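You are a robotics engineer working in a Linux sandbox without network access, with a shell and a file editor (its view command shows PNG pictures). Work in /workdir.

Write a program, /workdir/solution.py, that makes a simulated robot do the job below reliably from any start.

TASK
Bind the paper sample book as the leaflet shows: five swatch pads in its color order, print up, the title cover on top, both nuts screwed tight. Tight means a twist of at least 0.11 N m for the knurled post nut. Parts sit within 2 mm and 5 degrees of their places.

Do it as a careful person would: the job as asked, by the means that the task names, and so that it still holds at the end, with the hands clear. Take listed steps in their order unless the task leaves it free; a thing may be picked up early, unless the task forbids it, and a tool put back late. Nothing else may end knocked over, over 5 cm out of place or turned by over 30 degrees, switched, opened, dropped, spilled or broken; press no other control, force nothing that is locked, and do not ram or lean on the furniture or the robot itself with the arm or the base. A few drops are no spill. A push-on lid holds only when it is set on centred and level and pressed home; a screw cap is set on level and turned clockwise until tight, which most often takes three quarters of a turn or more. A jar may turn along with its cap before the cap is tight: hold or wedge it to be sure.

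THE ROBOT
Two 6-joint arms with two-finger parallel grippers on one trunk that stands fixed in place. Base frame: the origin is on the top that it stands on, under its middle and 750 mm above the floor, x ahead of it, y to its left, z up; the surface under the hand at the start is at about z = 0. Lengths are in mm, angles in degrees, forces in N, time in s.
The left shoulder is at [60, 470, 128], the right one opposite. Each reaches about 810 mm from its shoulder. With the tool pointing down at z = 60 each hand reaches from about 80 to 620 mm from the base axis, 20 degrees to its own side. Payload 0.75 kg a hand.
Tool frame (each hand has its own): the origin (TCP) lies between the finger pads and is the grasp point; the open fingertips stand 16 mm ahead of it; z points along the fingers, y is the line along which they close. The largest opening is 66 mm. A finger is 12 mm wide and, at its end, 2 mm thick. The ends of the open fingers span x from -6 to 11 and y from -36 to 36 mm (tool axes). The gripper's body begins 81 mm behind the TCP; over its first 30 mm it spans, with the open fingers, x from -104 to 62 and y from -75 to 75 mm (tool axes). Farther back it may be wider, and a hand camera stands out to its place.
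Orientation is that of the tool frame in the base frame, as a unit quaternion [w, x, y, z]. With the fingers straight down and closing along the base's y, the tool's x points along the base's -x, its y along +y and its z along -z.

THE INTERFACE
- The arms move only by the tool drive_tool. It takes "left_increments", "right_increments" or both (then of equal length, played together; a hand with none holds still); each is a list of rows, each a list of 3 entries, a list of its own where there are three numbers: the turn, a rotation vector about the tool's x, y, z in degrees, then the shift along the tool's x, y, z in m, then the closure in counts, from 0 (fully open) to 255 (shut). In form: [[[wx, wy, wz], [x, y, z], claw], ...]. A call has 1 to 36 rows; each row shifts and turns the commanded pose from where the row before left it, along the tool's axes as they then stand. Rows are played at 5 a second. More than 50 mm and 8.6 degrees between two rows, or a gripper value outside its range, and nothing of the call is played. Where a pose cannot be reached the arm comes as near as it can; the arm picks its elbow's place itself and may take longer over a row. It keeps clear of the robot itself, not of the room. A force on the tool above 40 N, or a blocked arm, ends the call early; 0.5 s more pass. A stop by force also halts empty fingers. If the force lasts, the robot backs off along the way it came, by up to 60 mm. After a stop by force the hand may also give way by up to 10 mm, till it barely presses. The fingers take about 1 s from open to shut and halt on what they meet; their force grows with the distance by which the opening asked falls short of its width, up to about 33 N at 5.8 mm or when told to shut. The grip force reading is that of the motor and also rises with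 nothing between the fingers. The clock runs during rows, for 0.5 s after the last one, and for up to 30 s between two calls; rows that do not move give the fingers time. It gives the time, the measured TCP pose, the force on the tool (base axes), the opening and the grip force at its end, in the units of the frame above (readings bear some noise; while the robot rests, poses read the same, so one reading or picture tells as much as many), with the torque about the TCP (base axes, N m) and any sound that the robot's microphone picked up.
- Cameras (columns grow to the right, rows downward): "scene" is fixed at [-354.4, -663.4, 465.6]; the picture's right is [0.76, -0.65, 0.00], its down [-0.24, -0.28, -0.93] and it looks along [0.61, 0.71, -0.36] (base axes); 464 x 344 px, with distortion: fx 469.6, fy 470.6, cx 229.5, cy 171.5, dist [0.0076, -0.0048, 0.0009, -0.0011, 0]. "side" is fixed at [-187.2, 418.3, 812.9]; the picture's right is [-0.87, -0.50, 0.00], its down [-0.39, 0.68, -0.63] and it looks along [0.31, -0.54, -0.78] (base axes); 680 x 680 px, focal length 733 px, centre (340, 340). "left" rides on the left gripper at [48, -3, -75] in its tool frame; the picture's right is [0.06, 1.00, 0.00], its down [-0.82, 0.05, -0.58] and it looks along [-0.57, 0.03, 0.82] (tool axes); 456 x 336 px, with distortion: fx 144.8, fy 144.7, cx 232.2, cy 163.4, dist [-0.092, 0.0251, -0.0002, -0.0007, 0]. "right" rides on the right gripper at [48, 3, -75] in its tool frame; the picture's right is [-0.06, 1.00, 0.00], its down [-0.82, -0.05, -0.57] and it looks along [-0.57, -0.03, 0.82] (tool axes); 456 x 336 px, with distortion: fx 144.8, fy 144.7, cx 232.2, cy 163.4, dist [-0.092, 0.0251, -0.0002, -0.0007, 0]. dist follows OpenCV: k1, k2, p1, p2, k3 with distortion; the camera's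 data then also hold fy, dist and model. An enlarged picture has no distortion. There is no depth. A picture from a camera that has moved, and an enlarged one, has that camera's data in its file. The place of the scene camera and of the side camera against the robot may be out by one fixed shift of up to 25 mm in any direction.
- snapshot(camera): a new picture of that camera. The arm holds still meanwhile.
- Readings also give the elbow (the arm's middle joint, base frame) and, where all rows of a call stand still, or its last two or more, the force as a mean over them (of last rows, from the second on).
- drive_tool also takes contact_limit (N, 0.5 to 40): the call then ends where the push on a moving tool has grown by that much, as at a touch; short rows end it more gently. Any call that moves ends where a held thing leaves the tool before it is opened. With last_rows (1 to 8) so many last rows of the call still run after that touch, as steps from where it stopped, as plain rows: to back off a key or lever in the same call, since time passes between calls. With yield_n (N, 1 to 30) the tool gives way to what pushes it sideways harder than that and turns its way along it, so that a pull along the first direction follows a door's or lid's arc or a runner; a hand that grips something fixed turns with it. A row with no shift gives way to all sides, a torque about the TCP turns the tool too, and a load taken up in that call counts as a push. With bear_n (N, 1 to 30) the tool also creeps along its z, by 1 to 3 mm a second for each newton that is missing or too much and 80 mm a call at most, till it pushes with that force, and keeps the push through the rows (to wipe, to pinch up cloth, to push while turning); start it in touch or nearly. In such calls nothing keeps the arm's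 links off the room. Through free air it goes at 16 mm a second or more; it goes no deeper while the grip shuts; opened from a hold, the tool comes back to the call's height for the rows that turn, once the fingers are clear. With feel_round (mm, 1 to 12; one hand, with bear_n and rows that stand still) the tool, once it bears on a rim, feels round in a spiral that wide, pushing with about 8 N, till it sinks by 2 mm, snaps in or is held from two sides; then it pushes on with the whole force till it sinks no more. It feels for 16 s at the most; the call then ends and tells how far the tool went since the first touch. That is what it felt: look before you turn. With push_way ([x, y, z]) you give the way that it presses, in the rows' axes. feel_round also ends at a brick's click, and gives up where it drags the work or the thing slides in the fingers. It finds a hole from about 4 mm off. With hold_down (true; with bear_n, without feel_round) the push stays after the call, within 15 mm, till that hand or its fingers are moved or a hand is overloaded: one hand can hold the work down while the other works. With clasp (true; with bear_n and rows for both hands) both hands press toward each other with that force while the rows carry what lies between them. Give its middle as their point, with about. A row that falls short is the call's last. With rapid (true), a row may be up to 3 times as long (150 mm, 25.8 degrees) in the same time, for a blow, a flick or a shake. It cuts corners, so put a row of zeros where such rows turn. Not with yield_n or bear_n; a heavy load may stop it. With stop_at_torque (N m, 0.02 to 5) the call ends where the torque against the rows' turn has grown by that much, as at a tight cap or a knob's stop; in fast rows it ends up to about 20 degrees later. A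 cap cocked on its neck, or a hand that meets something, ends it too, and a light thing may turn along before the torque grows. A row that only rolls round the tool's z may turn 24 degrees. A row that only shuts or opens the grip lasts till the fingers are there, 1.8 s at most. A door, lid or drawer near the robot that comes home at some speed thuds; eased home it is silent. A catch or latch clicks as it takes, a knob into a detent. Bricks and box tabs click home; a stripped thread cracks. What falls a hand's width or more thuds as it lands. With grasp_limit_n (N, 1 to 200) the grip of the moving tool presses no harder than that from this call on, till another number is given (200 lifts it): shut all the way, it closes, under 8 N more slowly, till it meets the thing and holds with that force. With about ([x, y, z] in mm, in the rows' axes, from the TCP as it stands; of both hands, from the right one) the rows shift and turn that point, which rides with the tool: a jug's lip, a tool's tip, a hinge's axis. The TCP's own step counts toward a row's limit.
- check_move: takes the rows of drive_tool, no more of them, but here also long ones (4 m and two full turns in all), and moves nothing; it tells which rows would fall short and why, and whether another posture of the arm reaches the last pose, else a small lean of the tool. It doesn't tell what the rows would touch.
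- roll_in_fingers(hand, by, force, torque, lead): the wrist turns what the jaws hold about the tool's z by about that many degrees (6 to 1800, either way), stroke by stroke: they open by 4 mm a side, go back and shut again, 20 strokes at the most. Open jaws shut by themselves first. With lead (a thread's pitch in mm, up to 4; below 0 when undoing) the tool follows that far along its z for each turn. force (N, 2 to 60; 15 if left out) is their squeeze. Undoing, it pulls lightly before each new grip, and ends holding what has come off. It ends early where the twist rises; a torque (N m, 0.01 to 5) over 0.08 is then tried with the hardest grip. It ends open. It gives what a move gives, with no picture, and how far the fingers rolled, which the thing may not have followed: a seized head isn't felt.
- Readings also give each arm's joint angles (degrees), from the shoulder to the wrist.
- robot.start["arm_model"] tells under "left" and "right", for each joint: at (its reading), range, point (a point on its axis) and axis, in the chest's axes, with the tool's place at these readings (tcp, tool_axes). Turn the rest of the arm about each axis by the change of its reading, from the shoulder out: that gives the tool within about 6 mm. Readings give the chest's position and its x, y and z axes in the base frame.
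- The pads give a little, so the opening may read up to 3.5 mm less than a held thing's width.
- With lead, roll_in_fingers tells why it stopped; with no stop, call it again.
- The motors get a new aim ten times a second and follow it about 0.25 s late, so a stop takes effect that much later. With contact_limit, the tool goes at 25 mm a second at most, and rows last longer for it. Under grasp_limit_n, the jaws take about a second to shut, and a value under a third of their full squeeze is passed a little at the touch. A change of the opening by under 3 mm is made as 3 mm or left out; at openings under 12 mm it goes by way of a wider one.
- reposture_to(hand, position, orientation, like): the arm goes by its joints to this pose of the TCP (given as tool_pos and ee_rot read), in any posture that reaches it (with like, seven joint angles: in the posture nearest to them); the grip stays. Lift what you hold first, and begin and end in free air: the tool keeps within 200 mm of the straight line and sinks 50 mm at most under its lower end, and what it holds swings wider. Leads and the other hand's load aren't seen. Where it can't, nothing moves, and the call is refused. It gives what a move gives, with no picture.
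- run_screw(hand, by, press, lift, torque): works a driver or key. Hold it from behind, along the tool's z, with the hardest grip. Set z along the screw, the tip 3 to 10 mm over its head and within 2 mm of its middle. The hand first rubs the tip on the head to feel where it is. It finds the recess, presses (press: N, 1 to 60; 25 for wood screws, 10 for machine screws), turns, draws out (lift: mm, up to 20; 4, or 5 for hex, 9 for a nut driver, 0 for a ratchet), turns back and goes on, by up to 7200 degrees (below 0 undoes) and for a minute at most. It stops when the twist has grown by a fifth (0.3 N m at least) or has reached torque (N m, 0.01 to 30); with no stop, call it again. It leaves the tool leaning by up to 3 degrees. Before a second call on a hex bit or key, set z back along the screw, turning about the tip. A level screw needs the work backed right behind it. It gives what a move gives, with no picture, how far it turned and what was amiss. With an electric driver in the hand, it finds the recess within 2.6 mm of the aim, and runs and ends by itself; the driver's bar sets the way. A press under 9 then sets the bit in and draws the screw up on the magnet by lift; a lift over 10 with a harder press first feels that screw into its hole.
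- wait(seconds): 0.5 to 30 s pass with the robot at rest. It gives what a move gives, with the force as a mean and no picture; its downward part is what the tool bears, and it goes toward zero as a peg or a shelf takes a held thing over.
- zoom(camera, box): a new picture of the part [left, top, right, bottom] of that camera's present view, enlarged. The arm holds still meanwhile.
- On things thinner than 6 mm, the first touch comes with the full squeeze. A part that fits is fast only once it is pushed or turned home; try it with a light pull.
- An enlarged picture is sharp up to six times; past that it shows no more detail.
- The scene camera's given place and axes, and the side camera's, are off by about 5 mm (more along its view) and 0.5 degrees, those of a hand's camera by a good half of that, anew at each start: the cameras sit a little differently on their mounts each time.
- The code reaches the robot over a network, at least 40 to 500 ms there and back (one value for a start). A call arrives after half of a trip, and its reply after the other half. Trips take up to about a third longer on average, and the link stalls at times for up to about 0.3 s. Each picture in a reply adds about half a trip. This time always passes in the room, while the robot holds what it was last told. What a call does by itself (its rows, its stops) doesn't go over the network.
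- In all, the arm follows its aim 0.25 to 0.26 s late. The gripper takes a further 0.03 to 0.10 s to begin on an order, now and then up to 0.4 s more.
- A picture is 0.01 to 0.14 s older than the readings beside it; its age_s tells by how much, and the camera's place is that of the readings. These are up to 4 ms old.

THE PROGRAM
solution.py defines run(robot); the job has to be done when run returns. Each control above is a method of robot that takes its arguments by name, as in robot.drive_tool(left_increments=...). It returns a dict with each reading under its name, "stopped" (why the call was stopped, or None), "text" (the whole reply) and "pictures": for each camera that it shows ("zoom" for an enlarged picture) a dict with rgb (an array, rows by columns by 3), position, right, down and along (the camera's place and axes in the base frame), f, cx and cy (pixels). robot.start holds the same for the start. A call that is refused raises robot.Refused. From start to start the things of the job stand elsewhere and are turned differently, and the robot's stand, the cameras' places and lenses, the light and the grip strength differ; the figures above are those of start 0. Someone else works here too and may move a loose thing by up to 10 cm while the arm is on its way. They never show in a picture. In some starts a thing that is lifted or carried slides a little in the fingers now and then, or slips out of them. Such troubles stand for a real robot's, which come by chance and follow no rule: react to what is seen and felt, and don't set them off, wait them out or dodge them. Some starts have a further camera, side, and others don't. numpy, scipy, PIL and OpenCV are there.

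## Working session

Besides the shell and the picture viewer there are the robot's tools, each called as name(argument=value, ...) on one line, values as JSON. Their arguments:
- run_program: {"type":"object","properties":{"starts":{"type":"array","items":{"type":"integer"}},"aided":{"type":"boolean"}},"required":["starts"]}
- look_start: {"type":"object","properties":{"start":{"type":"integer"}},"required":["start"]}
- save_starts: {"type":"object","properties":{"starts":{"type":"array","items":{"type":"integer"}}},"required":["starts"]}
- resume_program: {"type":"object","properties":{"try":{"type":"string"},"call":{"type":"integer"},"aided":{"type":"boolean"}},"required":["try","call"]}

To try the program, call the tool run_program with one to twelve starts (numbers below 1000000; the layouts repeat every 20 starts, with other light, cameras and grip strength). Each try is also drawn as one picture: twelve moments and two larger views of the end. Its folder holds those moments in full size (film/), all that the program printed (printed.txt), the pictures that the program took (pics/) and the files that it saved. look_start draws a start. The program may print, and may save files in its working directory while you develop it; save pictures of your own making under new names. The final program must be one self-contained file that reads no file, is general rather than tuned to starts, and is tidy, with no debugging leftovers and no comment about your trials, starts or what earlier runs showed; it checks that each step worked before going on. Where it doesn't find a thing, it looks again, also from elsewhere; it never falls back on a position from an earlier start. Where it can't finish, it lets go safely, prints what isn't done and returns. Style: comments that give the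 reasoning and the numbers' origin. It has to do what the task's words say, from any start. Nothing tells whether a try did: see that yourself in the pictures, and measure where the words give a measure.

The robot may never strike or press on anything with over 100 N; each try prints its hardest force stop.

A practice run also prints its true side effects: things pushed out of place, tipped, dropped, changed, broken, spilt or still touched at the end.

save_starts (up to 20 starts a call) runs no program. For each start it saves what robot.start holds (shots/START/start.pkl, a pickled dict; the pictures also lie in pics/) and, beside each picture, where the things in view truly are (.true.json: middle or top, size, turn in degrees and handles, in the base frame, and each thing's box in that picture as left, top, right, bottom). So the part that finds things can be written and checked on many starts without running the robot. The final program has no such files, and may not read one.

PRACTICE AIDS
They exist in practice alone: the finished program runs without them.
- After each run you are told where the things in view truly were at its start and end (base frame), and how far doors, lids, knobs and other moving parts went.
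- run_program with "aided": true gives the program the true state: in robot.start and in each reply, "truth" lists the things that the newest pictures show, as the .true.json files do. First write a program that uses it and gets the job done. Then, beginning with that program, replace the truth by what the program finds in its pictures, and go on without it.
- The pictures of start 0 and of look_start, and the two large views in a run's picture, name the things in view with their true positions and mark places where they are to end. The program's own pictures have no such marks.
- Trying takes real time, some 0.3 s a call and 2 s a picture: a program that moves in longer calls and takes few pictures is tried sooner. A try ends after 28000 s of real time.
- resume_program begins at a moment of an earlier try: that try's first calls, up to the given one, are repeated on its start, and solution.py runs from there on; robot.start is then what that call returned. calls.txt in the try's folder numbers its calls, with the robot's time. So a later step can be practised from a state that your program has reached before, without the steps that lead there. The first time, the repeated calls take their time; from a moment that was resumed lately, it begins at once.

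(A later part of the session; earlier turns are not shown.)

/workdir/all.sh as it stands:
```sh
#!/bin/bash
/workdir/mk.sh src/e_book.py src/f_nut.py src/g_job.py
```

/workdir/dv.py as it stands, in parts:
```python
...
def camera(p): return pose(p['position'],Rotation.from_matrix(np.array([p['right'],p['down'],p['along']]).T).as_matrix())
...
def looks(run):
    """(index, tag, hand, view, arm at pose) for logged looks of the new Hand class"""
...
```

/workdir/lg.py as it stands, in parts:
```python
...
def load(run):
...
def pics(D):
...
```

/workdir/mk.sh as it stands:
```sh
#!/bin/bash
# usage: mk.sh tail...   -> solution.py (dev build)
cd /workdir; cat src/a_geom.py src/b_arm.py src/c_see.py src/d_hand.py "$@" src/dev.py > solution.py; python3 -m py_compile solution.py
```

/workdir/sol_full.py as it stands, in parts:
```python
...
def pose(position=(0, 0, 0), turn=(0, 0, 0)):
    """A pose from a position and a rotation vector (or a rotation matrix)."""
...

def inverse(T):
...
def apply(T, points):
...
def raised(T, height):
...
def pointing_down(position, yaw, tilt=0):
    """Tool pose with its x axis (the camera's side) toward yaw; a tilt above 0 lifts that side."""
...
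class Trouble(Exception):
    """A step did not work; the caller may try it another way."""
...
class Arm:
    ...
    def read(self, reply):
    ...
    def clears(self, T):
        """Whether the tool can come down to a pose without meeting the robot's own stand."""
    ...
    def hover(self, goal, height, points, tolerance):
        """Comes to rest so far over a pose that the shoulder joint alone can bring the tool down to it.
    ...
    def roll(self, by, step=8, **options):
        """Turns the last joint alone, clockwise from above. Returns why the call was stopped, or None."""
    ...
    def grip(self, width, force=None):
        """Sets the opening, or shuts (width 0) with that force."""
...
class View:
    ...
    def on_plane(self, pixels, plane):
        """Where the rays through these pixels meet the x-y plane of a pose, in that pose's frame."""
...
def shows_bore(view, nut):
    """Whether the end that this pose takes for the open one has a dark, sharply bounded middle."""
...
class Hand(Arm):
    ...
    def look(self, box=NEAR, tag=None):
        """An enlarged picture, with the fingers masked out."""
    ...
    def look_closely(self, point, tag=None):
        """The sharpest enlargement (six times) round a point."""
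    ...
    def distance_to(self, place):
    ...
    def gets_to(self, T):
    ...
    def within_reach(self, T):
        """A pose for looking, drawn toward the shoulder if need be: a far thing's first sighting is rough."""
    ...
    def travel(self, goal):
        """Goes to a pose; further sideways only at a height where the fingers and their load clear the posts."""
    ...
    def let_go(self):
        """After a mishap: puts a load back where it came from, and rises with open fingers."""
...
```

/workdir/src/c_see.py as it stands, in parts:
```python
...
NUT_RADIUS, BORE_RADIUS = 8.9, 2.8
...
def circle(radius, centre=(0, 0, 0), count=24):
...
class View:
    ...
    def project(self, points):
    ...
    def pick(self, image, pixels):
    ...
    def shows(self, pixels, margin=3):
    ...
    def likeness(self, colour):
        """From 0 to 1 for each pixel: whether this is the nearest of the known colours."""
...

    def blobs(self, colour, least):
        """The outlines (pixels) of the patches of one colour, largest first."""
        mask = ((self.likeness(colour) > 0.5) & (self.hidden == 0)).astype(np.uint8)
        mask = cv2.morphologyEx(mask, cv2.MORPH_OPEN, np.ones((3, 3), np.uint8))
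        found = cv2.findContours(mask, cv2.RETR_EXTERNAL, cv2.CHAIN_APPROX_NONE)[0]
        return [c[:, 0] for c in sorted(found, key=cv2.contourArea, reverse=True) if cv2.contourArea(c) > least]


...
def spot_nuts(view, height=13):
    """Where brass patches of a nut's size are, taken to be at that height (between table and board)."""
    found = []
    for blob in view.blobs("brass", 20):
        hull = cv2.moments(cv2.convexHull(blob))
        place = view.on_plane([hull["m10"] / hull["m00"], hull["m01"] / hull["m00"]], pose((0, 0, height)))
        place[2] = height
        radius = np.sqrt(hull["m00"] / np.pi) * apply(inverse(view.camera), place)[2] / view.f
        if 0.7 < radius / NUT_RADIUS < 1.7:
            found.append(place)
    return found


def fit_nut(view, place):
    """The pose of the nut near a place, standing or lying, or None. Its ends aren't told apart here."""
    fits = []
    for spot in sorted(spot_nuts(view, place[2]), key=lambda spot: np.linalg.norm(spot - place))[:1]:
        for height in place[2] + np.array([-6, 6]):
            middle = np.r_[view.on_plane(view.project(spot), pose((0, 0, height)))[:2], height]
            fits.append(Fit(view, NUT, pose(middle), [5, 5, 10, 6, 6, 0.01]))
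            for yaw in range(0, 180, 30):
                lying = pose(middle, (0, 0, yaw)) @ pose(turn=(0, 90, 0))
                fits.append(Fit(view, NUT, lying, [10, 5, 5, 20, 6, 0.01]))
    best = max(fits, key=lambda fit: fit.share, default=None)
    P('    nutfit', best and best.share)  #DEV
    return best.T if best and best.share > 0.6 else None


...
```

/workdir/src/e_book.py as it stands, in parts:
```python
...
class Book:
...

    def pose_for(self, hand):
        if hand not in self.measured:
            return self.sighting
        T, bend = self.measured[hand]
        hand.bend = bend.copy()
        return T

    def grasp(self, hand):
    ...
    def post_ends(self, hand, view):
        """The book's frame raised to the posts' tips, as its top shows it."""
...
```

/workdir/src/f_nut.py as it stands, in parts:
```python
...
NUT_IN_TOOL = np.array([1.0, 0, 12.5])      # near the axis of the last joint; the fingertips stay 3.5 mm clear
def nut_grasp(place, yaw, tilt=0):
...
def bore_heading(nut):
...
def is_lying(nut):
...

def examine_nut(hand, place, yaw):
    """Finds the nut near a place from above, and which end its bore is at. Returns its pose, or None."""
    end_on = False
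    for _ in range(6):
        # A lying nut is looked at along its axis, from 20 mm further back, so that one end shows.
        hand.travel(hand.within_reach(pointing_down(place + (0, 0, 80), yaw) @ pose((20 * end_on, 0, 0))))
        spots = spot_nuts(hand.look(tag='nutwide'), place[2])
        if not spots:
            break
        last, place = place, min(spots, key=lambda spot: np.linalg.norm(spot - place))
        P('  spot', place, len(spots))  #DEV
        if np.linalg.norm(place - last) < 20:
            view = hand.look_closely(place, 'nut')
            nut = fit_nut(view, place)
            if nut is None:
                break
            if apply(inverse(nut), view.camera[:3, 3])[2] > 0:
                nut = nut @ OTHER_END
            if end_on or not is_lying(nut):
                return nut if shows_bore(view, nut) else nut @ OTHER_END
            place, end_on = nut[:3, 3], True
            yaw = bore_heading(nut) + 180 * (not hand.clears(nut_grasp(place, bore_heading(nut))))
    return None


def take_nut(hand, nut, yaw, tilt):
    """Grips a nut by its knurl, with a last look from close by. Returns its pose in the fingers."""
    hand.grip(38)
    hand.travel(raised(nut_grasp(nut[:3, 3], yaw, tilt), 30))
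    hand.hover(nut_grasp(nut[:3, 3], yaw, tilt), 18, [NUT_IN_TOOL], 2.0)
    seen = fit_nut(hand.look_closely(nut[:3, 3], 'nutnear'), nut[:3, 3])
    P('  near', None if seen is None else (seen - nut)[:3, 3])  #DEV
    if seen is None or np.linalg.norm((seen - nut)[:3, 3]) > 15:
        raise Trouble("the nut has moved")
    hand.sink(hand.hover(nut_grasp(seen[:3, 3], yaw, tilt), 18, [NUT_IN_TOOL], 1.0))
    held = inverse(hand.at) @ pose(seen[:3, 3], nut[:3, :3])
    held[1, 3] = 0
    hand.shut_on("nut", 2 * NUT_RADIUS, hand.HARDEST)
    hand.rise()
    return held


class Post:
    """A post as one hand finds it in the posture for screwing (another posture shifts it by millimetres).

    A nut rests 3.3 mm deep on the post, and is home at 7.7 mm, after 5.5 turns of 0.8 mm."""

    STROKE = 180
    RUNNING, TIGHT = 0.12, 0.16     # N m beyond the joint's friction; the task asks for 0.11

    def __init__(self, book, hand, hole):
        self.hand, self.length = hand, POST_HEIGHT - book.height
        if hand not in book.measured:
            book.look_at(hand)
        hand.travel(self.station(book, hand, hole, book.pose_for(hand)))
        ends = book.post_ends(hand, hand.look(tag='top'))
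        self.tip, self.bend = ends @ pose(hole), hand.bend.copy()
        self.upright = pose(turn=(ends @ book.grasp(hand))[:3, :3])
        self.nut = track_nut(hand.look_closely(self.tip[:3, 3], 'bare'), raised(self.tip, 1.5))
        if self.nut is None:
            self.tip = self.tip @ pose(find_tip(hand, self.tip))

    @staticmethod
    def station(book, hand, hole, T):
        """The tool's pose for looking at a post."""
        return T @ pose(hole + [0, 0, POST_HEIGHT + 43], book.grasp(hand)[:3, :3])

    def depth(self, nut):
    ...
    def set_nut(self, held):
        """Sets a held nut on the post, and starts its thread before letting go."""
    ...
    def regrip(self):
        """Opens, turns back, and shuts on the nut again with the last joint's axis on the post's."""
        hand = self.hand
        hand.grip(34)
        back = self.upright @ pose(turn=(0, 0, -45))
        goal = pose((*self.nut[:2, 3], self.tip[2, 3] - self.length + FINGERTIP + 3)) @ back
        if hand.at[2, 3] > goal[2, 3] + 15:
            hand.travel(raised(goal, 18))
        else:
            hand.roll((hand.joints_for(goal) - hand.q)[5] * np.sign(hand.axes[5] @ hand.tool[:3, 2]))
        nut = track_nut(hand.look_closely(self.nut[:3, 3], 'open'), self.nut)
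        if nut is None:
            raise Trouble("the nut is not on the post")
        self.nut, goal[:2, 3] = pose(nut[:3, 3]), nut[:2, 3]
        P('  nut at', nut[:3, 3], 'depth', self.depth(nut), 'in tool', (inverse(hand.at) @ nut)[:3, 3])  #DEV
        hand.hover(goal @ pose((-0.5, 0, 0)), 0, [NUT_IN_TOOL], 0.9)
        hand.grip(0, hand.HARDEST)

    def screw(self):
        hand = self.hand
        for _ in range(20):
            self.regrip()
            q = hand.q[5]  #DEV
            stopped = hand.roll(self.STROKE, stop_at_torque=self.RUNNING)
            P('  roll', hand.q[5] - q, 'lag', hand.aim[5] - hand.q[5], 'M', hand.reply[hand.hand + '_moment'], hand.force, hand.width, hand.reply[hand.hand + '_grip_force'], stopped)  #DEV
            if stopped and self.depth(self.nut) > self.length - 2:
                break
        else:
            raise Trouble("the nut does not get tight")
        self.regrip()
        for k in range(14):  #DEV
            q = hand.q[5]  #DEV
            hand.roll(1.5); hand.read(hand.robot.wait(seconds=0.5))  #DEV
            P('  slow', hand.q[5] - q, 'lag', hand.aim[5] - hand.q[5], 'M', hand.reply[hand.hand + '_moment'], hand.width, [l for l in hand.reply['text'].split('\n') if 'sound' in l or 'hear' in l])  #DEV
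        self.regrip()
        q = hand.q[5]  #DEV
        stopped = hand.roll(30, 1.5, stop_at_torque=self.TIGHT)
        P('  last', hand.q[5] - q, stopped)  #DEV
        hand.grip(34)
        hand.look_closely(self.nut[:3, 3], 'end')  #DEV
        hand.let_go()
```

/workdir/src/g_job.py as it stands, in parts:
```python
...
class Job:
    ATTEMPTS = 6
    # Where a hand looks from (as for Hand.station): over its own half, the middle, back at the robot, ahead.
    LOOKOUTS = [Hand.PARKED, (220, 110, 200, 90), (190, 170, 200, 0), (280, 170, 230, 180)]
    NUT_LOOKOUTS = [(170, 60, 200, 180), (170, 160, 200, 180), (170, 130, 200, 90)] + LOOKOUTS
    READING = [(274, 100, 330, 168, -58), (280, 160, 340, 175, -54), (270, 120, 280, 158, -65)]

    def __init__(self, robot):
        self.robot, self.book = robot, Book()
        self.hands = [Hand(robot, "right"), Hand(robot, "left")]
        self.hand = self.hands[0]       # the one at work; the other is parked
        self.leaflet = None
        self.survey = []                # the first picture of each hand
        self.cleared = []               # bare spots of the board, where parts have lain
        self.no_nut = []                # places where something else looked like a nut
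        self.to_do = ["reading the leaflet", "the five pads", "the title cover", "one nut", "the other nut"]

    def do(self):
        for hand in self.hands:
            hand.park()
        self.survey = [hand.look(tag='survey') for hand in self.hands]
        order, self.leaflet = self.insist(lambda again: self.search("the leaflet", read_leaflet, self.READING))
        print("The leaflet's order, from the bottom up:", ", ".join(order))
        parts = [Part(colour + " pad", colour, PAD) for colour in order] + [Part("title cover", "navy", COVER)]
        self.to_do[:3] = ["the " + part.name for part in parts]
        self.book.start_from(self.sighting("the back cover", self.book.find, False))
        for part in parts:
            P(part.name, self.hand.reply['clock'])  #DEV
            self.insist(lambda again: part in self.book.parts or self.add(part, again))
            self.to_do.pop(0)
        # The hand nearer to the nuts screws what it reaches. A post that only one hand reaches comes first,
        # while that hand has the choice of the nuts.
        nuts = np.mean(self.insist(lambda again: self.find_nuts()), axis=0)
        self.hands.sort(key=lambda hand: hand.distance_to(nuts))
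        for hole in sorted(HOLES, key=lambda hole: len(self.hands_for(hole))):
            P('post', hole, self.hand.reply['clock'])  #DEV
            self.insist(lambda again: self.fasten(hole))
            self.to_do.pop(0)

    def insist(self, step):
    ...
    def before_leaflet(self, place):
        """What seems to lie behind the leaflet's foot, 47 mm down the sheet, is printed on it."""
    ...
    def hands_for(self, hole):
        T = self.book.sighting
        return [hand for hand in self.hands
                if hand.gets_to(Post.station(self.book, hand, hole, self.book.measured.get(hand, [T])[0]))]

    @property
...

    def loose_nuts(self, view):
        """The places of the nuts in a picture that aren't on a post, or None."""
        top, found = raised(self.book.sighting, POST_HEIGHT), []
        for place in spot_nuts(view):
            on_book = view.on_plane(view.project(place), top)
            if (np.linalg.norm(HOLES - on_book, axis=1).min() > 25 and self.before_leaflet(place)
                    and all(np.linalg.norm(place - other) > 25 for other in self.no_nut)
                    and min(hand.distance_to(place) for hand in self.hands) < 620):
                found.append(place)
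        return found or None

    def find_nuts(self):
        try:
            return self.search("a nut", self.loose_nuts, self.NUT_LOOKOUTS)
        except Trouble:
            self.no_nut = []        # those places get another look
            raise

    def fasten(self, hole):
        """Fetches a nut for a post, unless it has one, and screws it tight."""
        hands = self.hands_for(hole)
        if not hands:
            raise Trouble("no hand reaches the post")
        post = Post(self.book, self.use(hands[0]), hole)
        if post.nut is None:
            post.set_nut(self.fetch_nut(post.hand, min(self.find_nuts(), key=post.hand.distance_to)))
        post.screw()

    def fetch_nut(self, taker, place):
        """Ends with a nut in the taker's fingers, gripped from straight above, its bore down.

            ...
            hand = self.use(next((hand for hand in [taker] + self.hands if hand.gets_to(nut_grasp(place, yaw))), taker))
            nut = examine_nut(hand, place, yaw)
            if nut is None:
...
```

View /workdir/v/t1.jpg

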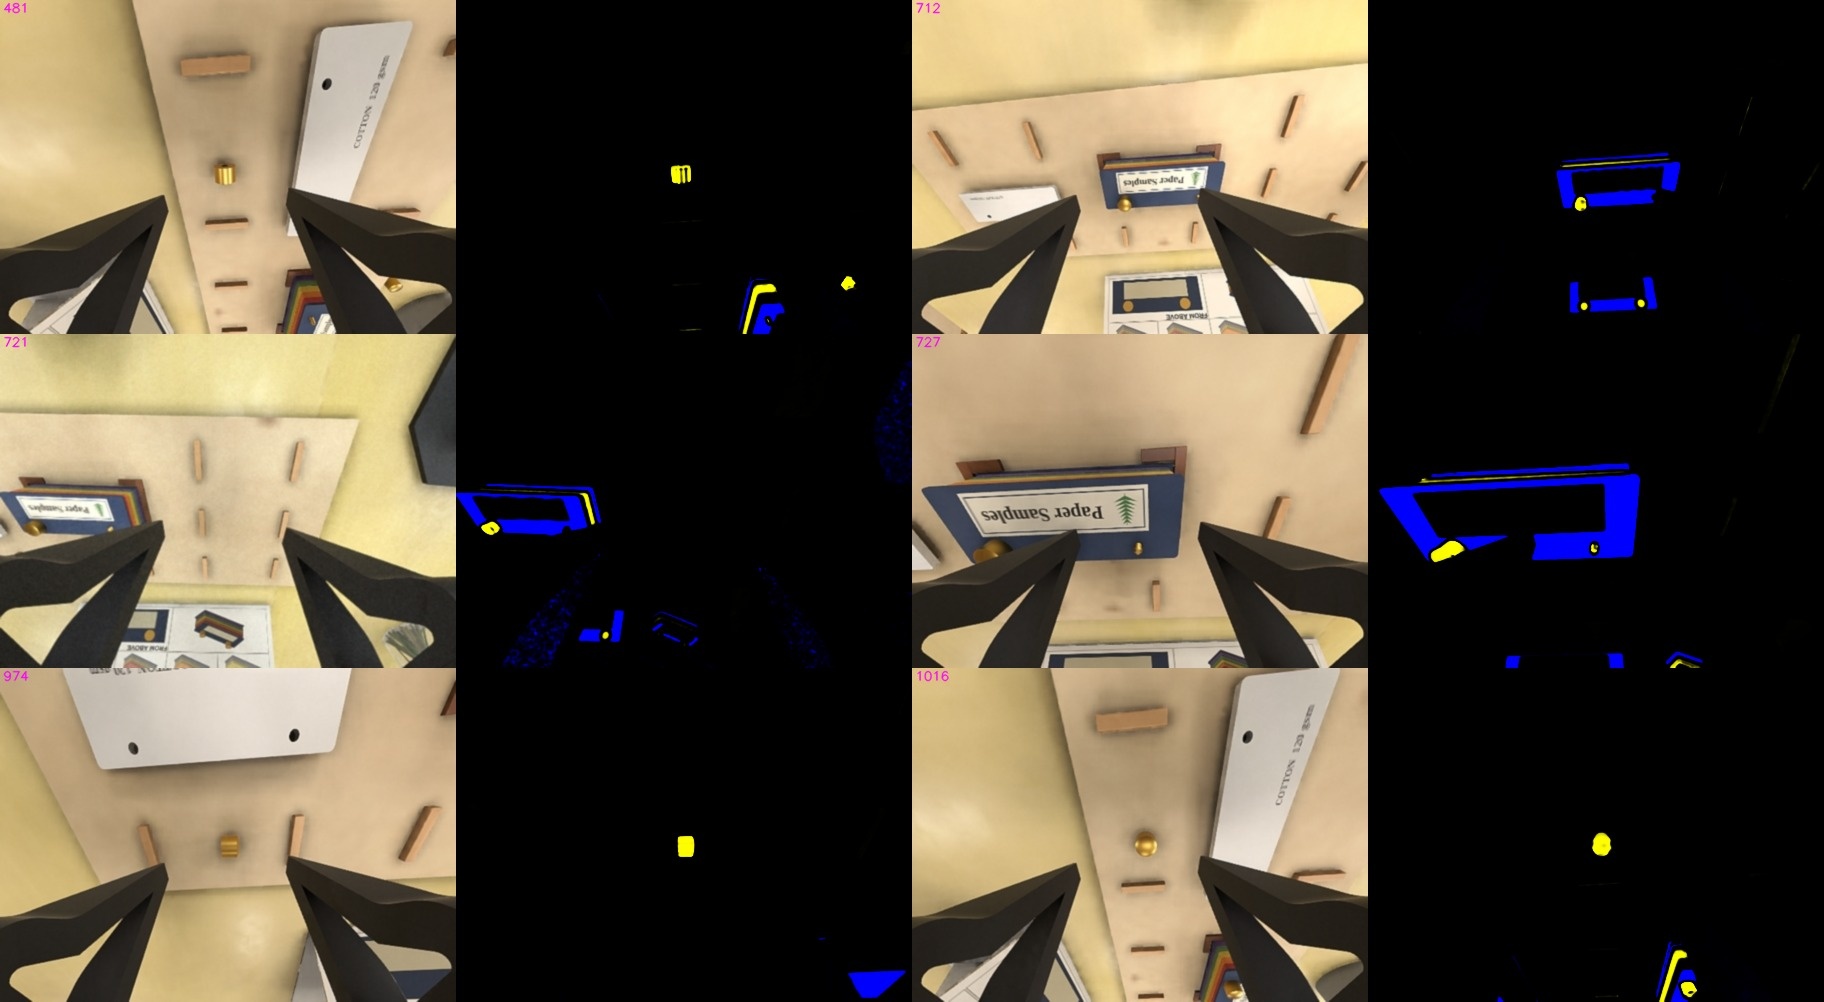

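```bash
cd /workdir && python3 - <<'E'
import re
def sub(f,a,b,n=1):
    s=open(f).read(); assert s.count(a)>=1,(f,a); open(f,'w').write(s.replace(a,b) if n==0 else s.replace(a,b,n))
f='src/c_see.py'
sub(f,'''    def blobs(self, colour, least):
        """The outlines (pixels) of the patches of one colour, largest first."""
        mask = ((self.likeness(colour) > 0.5) & (self.hidden == 0)).astype(np.uint8)
        mask = cv2.morphologyEx(mask, cv2.MORPH_OPEN, np.ones((3, 3), np.uint8))
''','''    def blobs(self, colour, least, gaps=0):
        """The outlines (pixels) of the patches of one colour, largest first; gaps of so many pixels are bridged."""
        mask = ((self.likeness(colour) > 0.5) & (self.hidden == 0)).astype(np.uint8)
        mask = cv2.morphologyEx(mask, cv2.MORPH_CLOSE, np.ones((gaps | 1, gaps | 1), np.uint8))
        mask = cv2.morphologyEx(mask, cv2.MORPH_OPEN, np.ones((3, 3), np.uint8))
''')
sub(f,'''    for blob in view.blobs("brass", 20):
        hull = cv2.moments(cv2.convexHull(blob))
''','''    for blob in view.blobs("brass", 20, round(view.f / 40)):    # gleams cut a nut into stripes
        hull, sides = cv2.moments(cv2.convexHull(blob)), cv2.minAreaRect(blob)[1]
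''')
sub(f,'''        if 0.7 < radius / NUT_RADIUS < 1.7:''','''        if 0.7 < radius / NUT_RADIUS < 1.7 and max(sides) < 2.2 * min(sides):''')
sub(f,'''def fit_nut(view, place):''','''def amid_navy(view, place):
    """Whether a spot shows against the title cover."""
    facing = pose(place, view.camera[:3, :3])
    ring = view.project(apply(facing, circle(2 * NUT_RADIUS)))
    return np.sum(view.pick(view.likeness("navy"), ring) * view.shows(ring)) > 0.2 * view.shows(ring).sum()


def fit_nut(view, place):''')
E
cat > t19.py <<'E'
from dv import *
import sys
for run in sys.argv[1:]:
    L=looks(run)
    for i,l in L.items():
        if l['tag'] in('search','nutwide','top') and i>400:
            v=l['v'];print(run[4:],i,l['tag'],l['hand'][0],[(np.round(s[:2]).astype(int).tolist(),int(amid_navy(v,s))) for s in spot_nuts(v)])
E
python3 t19.py 021_start6 021_start12 | head -70; python3 - <<'E'
import json,glob,numpy as np
for s in range(20):
    N={}
    for f in glob.glob(f'/workdir/shots/{s}/**/*.true.json',recursive=True):
        d=json.load(open(f)); d=d if isinstance(d,list) else d.get('things',d)
        for t in d:
            if 'nut' in t['name']: N[tuple(t.get('centre') or t.get('middle'))]=1
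    N=np.array(list(N)); print(s,N.tolist(),np.round(np.linalg.norm(N[0]-N[-1])),end=' | ')
E
```

```text
start6 420 search r [([97, -127], 0), ([93, -68], 0), ([548, 34], 1), ([550, -109], 1)]
start6 424 top r [([107, -130], 0), ([105, -72], 0)]
start6 432 search r [([96, -129], 0), ([92, -70], 0), ([546, 34], 1), ([548, -109], 1)]
start6 437 nutwide r [([92, -74], 0), ([97, -133], 0)]
start6 446 nutwide r [([92, -74], 0), ([97, -133], 0)]
start6 481 nutwide r [([344, -245], 0)]
start6 486 top r [([106, -72], 0)]
start6 494 search r [([92, -69], 0), ([544, 34], 1), ([546, -108], 1)]
start6 499 nutwide r [([90, -72], 0)]
start6 704 top r []
start6 712 search r [([258, -88], 1), ([542, 33], 1), ([546, -109], 1)]
start6 717 search l [([548, 3], 1), ([559, -140], 1)]
start6 721 search l [([266, -153], 1)]
start6 727 nutwide r []
start6 733 nutwide r [([257, -54], 1)]
start6 739 nutwide r [([250, -98], 1)]
start6 745 nutwide r [([257, -72], 1)]
start6 751 nutwide r [([251, -87], 1)]
start6 758 top r []
start6 766 search r [([260, -88], 1), ([545, 34], 1), ([550, -109], 1)]
start6 771 search l [([548, 3], 1), ([559, -141], 1)]
start6 775 search l [([267, -155], 0), ([547, -20], 1)]
start6 780 search r [([336, -251], 0), ([559, -88], 1)]
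start6 784 search r [([339, -254], 0), ([254, -61], 1)]
start6 789 search l [([256, -157], 1)]
start6 793 search l []
start6 797 search r [([244, -31], 1)]
start6 802 nutwide r [([267, -78], 1)]
start6 808 nutwide r [([247, -83], 1)]
start6 814 nutwide r [([258, -81], 1)]
start6 821 top r []
start6 829 search r [([259, -88], 1), ([547, -108], 1), ([544, 33], 1)]
start6 834 search l [([547, 3], 1), ([556, -139], 1)]
start6 838 search l [([266, -154], 1), ([547, -19], 1)]
start6 843 search r [([336, -251], 0), ([559, -89], 1)]
start6 847 search r [([340, -254], 0), ([254, -60], 1)]
start6 852 search l [([257, -158], 1)]
start6 856 search l []
start6 860 search r [([243, -32], 1)]
start6 864 search r [([245, -64], 1)]
start6 869 search l [([245, -150], 1)]
start6 873 search l []
start6 878 search r [([244, -55], 1)]
start6 882 search r [([241, -59], 1), ([337, -248], 0), ([532, -83], 1)]
start6 887 search l []
start6 892 top r []
start6 901 search r [([260, -88], 1), ([546, 33], 1), ([549, -109], 1)]
start6 906 search l [([548, 2], 1), ([558, -140], 1)]
start6 910 search l [([266, -154], 1), ([548, -20], 1)]
start6 916 nutwide r []
start6 922 nutwide r [([257, -56], 1)]
start6 928 nutwide r [([250, -95], 1)]
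start6 934 nutwide r [([257, -74], 1)]
start6 940 nutwide r [([252, -86], 1)]
start6 947 top r []
start6 955 search r [([258, -88], 1), ([545, 33], 1), ([547, -109], 1)]
start6 960 search l [([548, 1], 1), ([558, -141], 1)]
start6 964 search l [([266, -153], 1), ([549, -19], 1)]
start6 969 search r [([335, -252], 0), ([558, -88], 1)]
start6 974 nutwide r [([345, -247], 0)]
start6 983 nutwide r [([342, -247], 0)]
start6 1016 nutwide r [([341, -236], 0), ([205, 17], 1)]
start12 540 search l [([148, -40], 0), ([168, 18], 0), ([597, -56], 0)]
start12 544 top l [([167, 29], 0)]
start12 552 search l [([149, -39], 0), ([169, 19], 0), ([600, -55], 0)]
start12 557 nutwide l [([152, -39], 0), ([173, 21], 0)]
start12 767 top r [([164, -46], 0), ([287, 123], 1)]
start12 776 search r [([154, -42], 0), ([599, 4], 0), ([616, -137], 0)]
start12 781 nutwide r [([154, -43], 0), ([370, 104], 0)]
start12 790 nutwide r [([153, -43], 0), ([384, 105], 1)]
0 [[69.0, -178.0, 7.0], [112.0, -164.0, 7.0]] 45.0 | 1 [[138.0, 66.0, 7.0], [187.0, 7.0, 19.0]] 78.0 | 2 [[146.0, -15.0, 7.0], [134.0, -68.0, 7.0]] 54.0 | 3 [[137.0, 15.0, 19.0], [99.0, -87.0, 7.0]] 110.0 | 4 [[159.0, -105.0, 7.0], [186.0, -57.0, 19.0]] 56.0 | 5 [[58.0, -139.0, 7.0], [133.0, -164.0, 19.0]] 80.0 | 6 [[109.0, -140.0, 9.0], [103.0, -80.0, 7.0]] 60.0 | 7 [[185.0, -80.0, 19.0], [140.0, -57.0, 7.0]] 52.0 | 8 [[135.0, -31.0, 7.0], [110.0, -98.0, 7.0]] 72.0 | 9 [[134.0, -82.0, 7.0], [174.0, 1.0, 19.0]] 93.0 | 10 [[156.0, -83.0, 19.0], [140.0, -153.0, 19.0]] 72.0 | 11 [[139.0, -20.0, 19.0], [85.0, -100.0, 7.0]] 97.0 | 12 [[171.0, 22.0, 19.0], [155.0, -41.0, 9.0]] 66.0 | 13 [[178.0, -42.0, 19.0], [110.0, -163.0, 7.0]] 139.0 | 14 [[148.0, -96.0, 7.0], [189.0, -100.0, 19.0]] 43.0 | 15 [[108.0, -162.0, 7.0], [89.0, -40.0, 7.0]] 123.0 | 16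 [[86.0, -61.0, 7.0], [112.0, -157.0, 9.0]] 99.0 | 17 [[97.0, -175.0, 7.0], [57.0, -136.0, 7.0]] 56.0 | 18 [[148.0, -156.0, 19.0], [85.0, -65.0, 7.0]] 111.0 | 19 [[120.0, -132.0, 7.0], [170.0, 6.0, 19.0]] 147.0 | 
```

```bash
cd /workdir && python3 - <<'E'
def sub(f,a,b):
    s=open(f).read(); assert s.count(a)==1,(f,a,s.count(a)); open(f,'w').write(s.replace(a,b))
f='src/f_nut.py'
s=open(f).read()
i=s.index('def examine_nut'); j=s.index('def take_nut')
s=s[:i]+'''def examine_nut(hand, place, yaw, spotter):
    """Finds the nut near a place from above, and which end its bore is at. Returns its pose, or None."""
    end_on, other_sides = False, [40, -80]
    for _ in range(8):
        # A lying nut is looked at along its axis, from 20 mm further back, so that one end shows.
        hand.travel(hand.within_reach(pointing_down(place + (0, 0, 80), yaw) @ pose((20 * end_on, 0, 0))))
        spots, nut = spotter(hand.look(tag='nutwide')), None
        if spots:
            last, place = place, min(spots, key=lambda spot: np.linalg.norm(spot - place))
            P('  spot', place, len(spots))  #DEV
            if np.linalg.norm((place - last)[:2]) > 20:
                continue
            view = hand.look_closely(place, 'nut')
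            nut = fit_nut(view, place)
        if nut is None:
            if not other_sides:
                break
            yaw, end_on = yaw + other_sides.pop(0), False
            continue
        if apply(inverse(nut), view.camera[:3, 3])[2] > 0:
            nut = nut @ OTHER_END
        if end_on or not is_lying(nut):
            return nut if shows_bore(view, nut) else nut @ OTHER_END
        place, end_on = nut[:3, 3], True
        yaw = bore_heading(nut) + 180 * (not hand.clears(nut_grasp(place, bore_heading(nut))))
    return None


'''+s[j:]
i=s.index('    def screw(self):')
s=s[:i]+'''    def twists(self, count, enough=np.inf):
        """Turns on in steps of 4 degrees, which add 0.025 N m each once the nut is down.

        Gives the highest torque about the post, as a mean of three readings, each of which scatters by 0.03."""
        readings, best = [], 0.0
        for _ in range(count):
            if self.hand.roll(4):
                break
            readings.append(self.hand.reply[self.hand.hand + "_moment"][2])
            best = max(best, sum(readings[-3:]) / 3)
            if best > enough or readings[-1] < best - 0.07:     # a falling torque: the fingers slip
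                break
        P('  twists', readings, best, self.hand.width)  #DEV
        return best, readings

    def screw(self):
        """Runs the nut down in half turns, and tightens it till the wrist reads enough torque."""
        hand, down, twist, grips = self.hand, False, 0.0, 0
        for _ in range(32):
            self.regrip()
            if not down:
                hand.grip(0, hand.HARDEST)
                q = hand.q[5]  #DEV
                down = hand.roll(self.STROKE, stop_at_torque=self.RUNNING) and self.depth(self.nut) > self.length - 2
                P('  roll', hand.q[5] - q, 'M', hand.reply[hand.hand + '_moment'][2], hand.width, hand.reply[hand.hand + '_grip_force'], (hand.reply['stopped'] or '')[:70])  #DEV
                continue
            if not grips:       # the same steps with open fingers show the joint's own friction
                friction = np.mean(self.twists(6)[1])
                self.regrip()
            hand.grip(0, hand.HARDEST)
            reached = self.twists(7, friction + self.AIM)[0] - friction
            down, twist, grips = reached > 0.05, max(twist, reached), grips + 1
            if twist > self.AIM or (twist > self.TIGHT and grips > 3):
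                hand.grip(34)
                hand.look_closely(self.nut[:3, 3], 'end')  #DEV
                print("A nut is screwed down with %.2f N m." % twist)
                return hand.let_go()
        raise Trouble("the nut does not get tight")
'''
s=s.replace('''    RUNNING, TIGHT = 0.12, 0.16     # N m beyond the joint's friction; the task asks for 0.11
''','''    RUNNING = 0.09                  # N m: over a free nut's 0.02, under the 0.12 to 0.25 at which the fingers slip
    TIGHT, AIM = 0.12, 0.15         # the task's 0.11 N m, with the least and the wanted margin
''')
s=s.replace('''"""Opens, turns back, and shuts on the nut again with the last joint's axis on the post's."""''','''"""Opens, turns back, and brings the last joint's axis onto the post's for the next grip."""''')
s=s.replace('''        hand.hover(goal @ pose((-0.5, 0, 0)), 0, [NUT_IN_TOOL], 0.9)
        hand.grip(0, hand.HARDEST)
''','''        hand.hover(goal @ pose((-0.5, 0, 0)), 0, [NUT_IN_TOOL], 0.9)
''')
open(f,'w').write(s)

f='src/e_book.py'
sub(f,'''    def pose_for(self, hand):
        if hand not in self.measured:
            return self.sighting
        T, bend = self.measured[hand]
        hand.bend = bend.copy()
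        return T
''','''    def as_seen_by(self, hand):
        return self.measured[hand][0] if hand in self.measured else self.sighting

    def pose_for(self, hand):
        """The same, for work at the book: the hand takes up the bend that it has there."""
        if hand in self.measured:
            hand.bend = self.measured[hand][1].copy()
        return self.as_seen_by(hand)
''')
f='src/g_job.py'
sub(f,'ATTEMPTS = 6','ATTEMPTS = 8')
sub(f,'''(170, 130, 200, 90)] + LOOKOUTS''','''(170, 130, 200, 90), (330, 160, 200, 90)] + LOOKOUTS''')
sub(f,'''        self.no_nut = []                # places''','''        self.nuts = []                  # where loose nuts were seen
        self.no_nut = []                # places''')
sub(f,'''        nuts = np.mean(self.insist(lambda again: self.find_nuts()), axis=0)
        self.hands.sort(key=lambda hand: hand.distance_to(nuts))
''','''        self.nuts = self.insist(lambda again: self.find_nuts())
        self.hands.sort(key=lambda hand: hand.distance_to(np.mean(self.nuts, axis=0)))
''')
sub(f,'''        T = self.book.sighting
        return [hand for hand in self.hands
                if hand.gets_to(Post.station(self.book, hand, hole, self.book.measured.get(hand, [T])[0]))]
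''','''        return [hand for hand in self.hands if hand.gets_to(Post.station(self.book, hand, hole))]
''')
s=open(f).read()
i=s.index('    def loose_nuts'); j=s.index('    def find_nuts')
s=s[:i]+'''    def loose_nuts(self, view):
        """The places of the nuts in a picture that aren't on a post, or None."""
        top, found = raised(self.book.as_seen_by(self.hand), self.book.height + 8), []
        for place in spot_nuts(view):
            on_top = view.on_plane(view.project(place), top)
            doubt = 0.13 * np.linalg.norm(apply(top, on_top) - view.camera[:3, 3])      # a bend of 7 degrees
            if amid_navy(view, place):
                place = apply(top, on_top)
                if np.any(np.abs(on_top) > np.array(COVER) / 2):
                    continue
            if (np.linalg.norm(HOLES - on_top, axis=1).min() > doubt and self.before_leaflet(place)
                    and all(np.linalg.norm(place - other) > 25 for other in self.no_nut)
                    and min(hand.distance_to(place) for hand in self.hands) < 620):
                found.append(place)
        return found or None

'''+s[j:]
s=s.replace('''            post.set_nut(self.fetch_nut(post.hand, min(self.find_nuts(), key=post.hand.distance_to)))
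''','''            self.nuts = sorted(self.nuts or self.loose_nuts(post.view) or self.find_nuts(), key=post.hand.distance_to)
            post.set_nut(self.fetch_nut(post.hand, self.nuts.pop(0)))
''')
s=s.replace("examine_nut(hand, place, yaw)","examine_nut(hand, place, yaw, self.loose_nuts)")
open(f,'w').write(s)
f='src/f_nut.py'
sub(f,'''        hand.travel(self.station(book, hand, hole, book.pose_for(hand)))
        ends = book.post_ends(hand, hand.look(tag='top'))
''','''        book.pose_for(hand)
        hand.travel(self.station(book, hand, hole))
        self.view = hand.look(tag='top')
        ends = book.post_ends(hand, self.view)
''')
sub(f,'''    def station(book, hand, hole, T):
        """The tool's pose for looking at a post."""
        return T @ pose(''','''    def station(book, hand, hole):
        """The tool's pose for looking at a post."""
        return book.as_seen_by(hand) @ pose(''')
E
./all.sh
```

```text
(no output)
```

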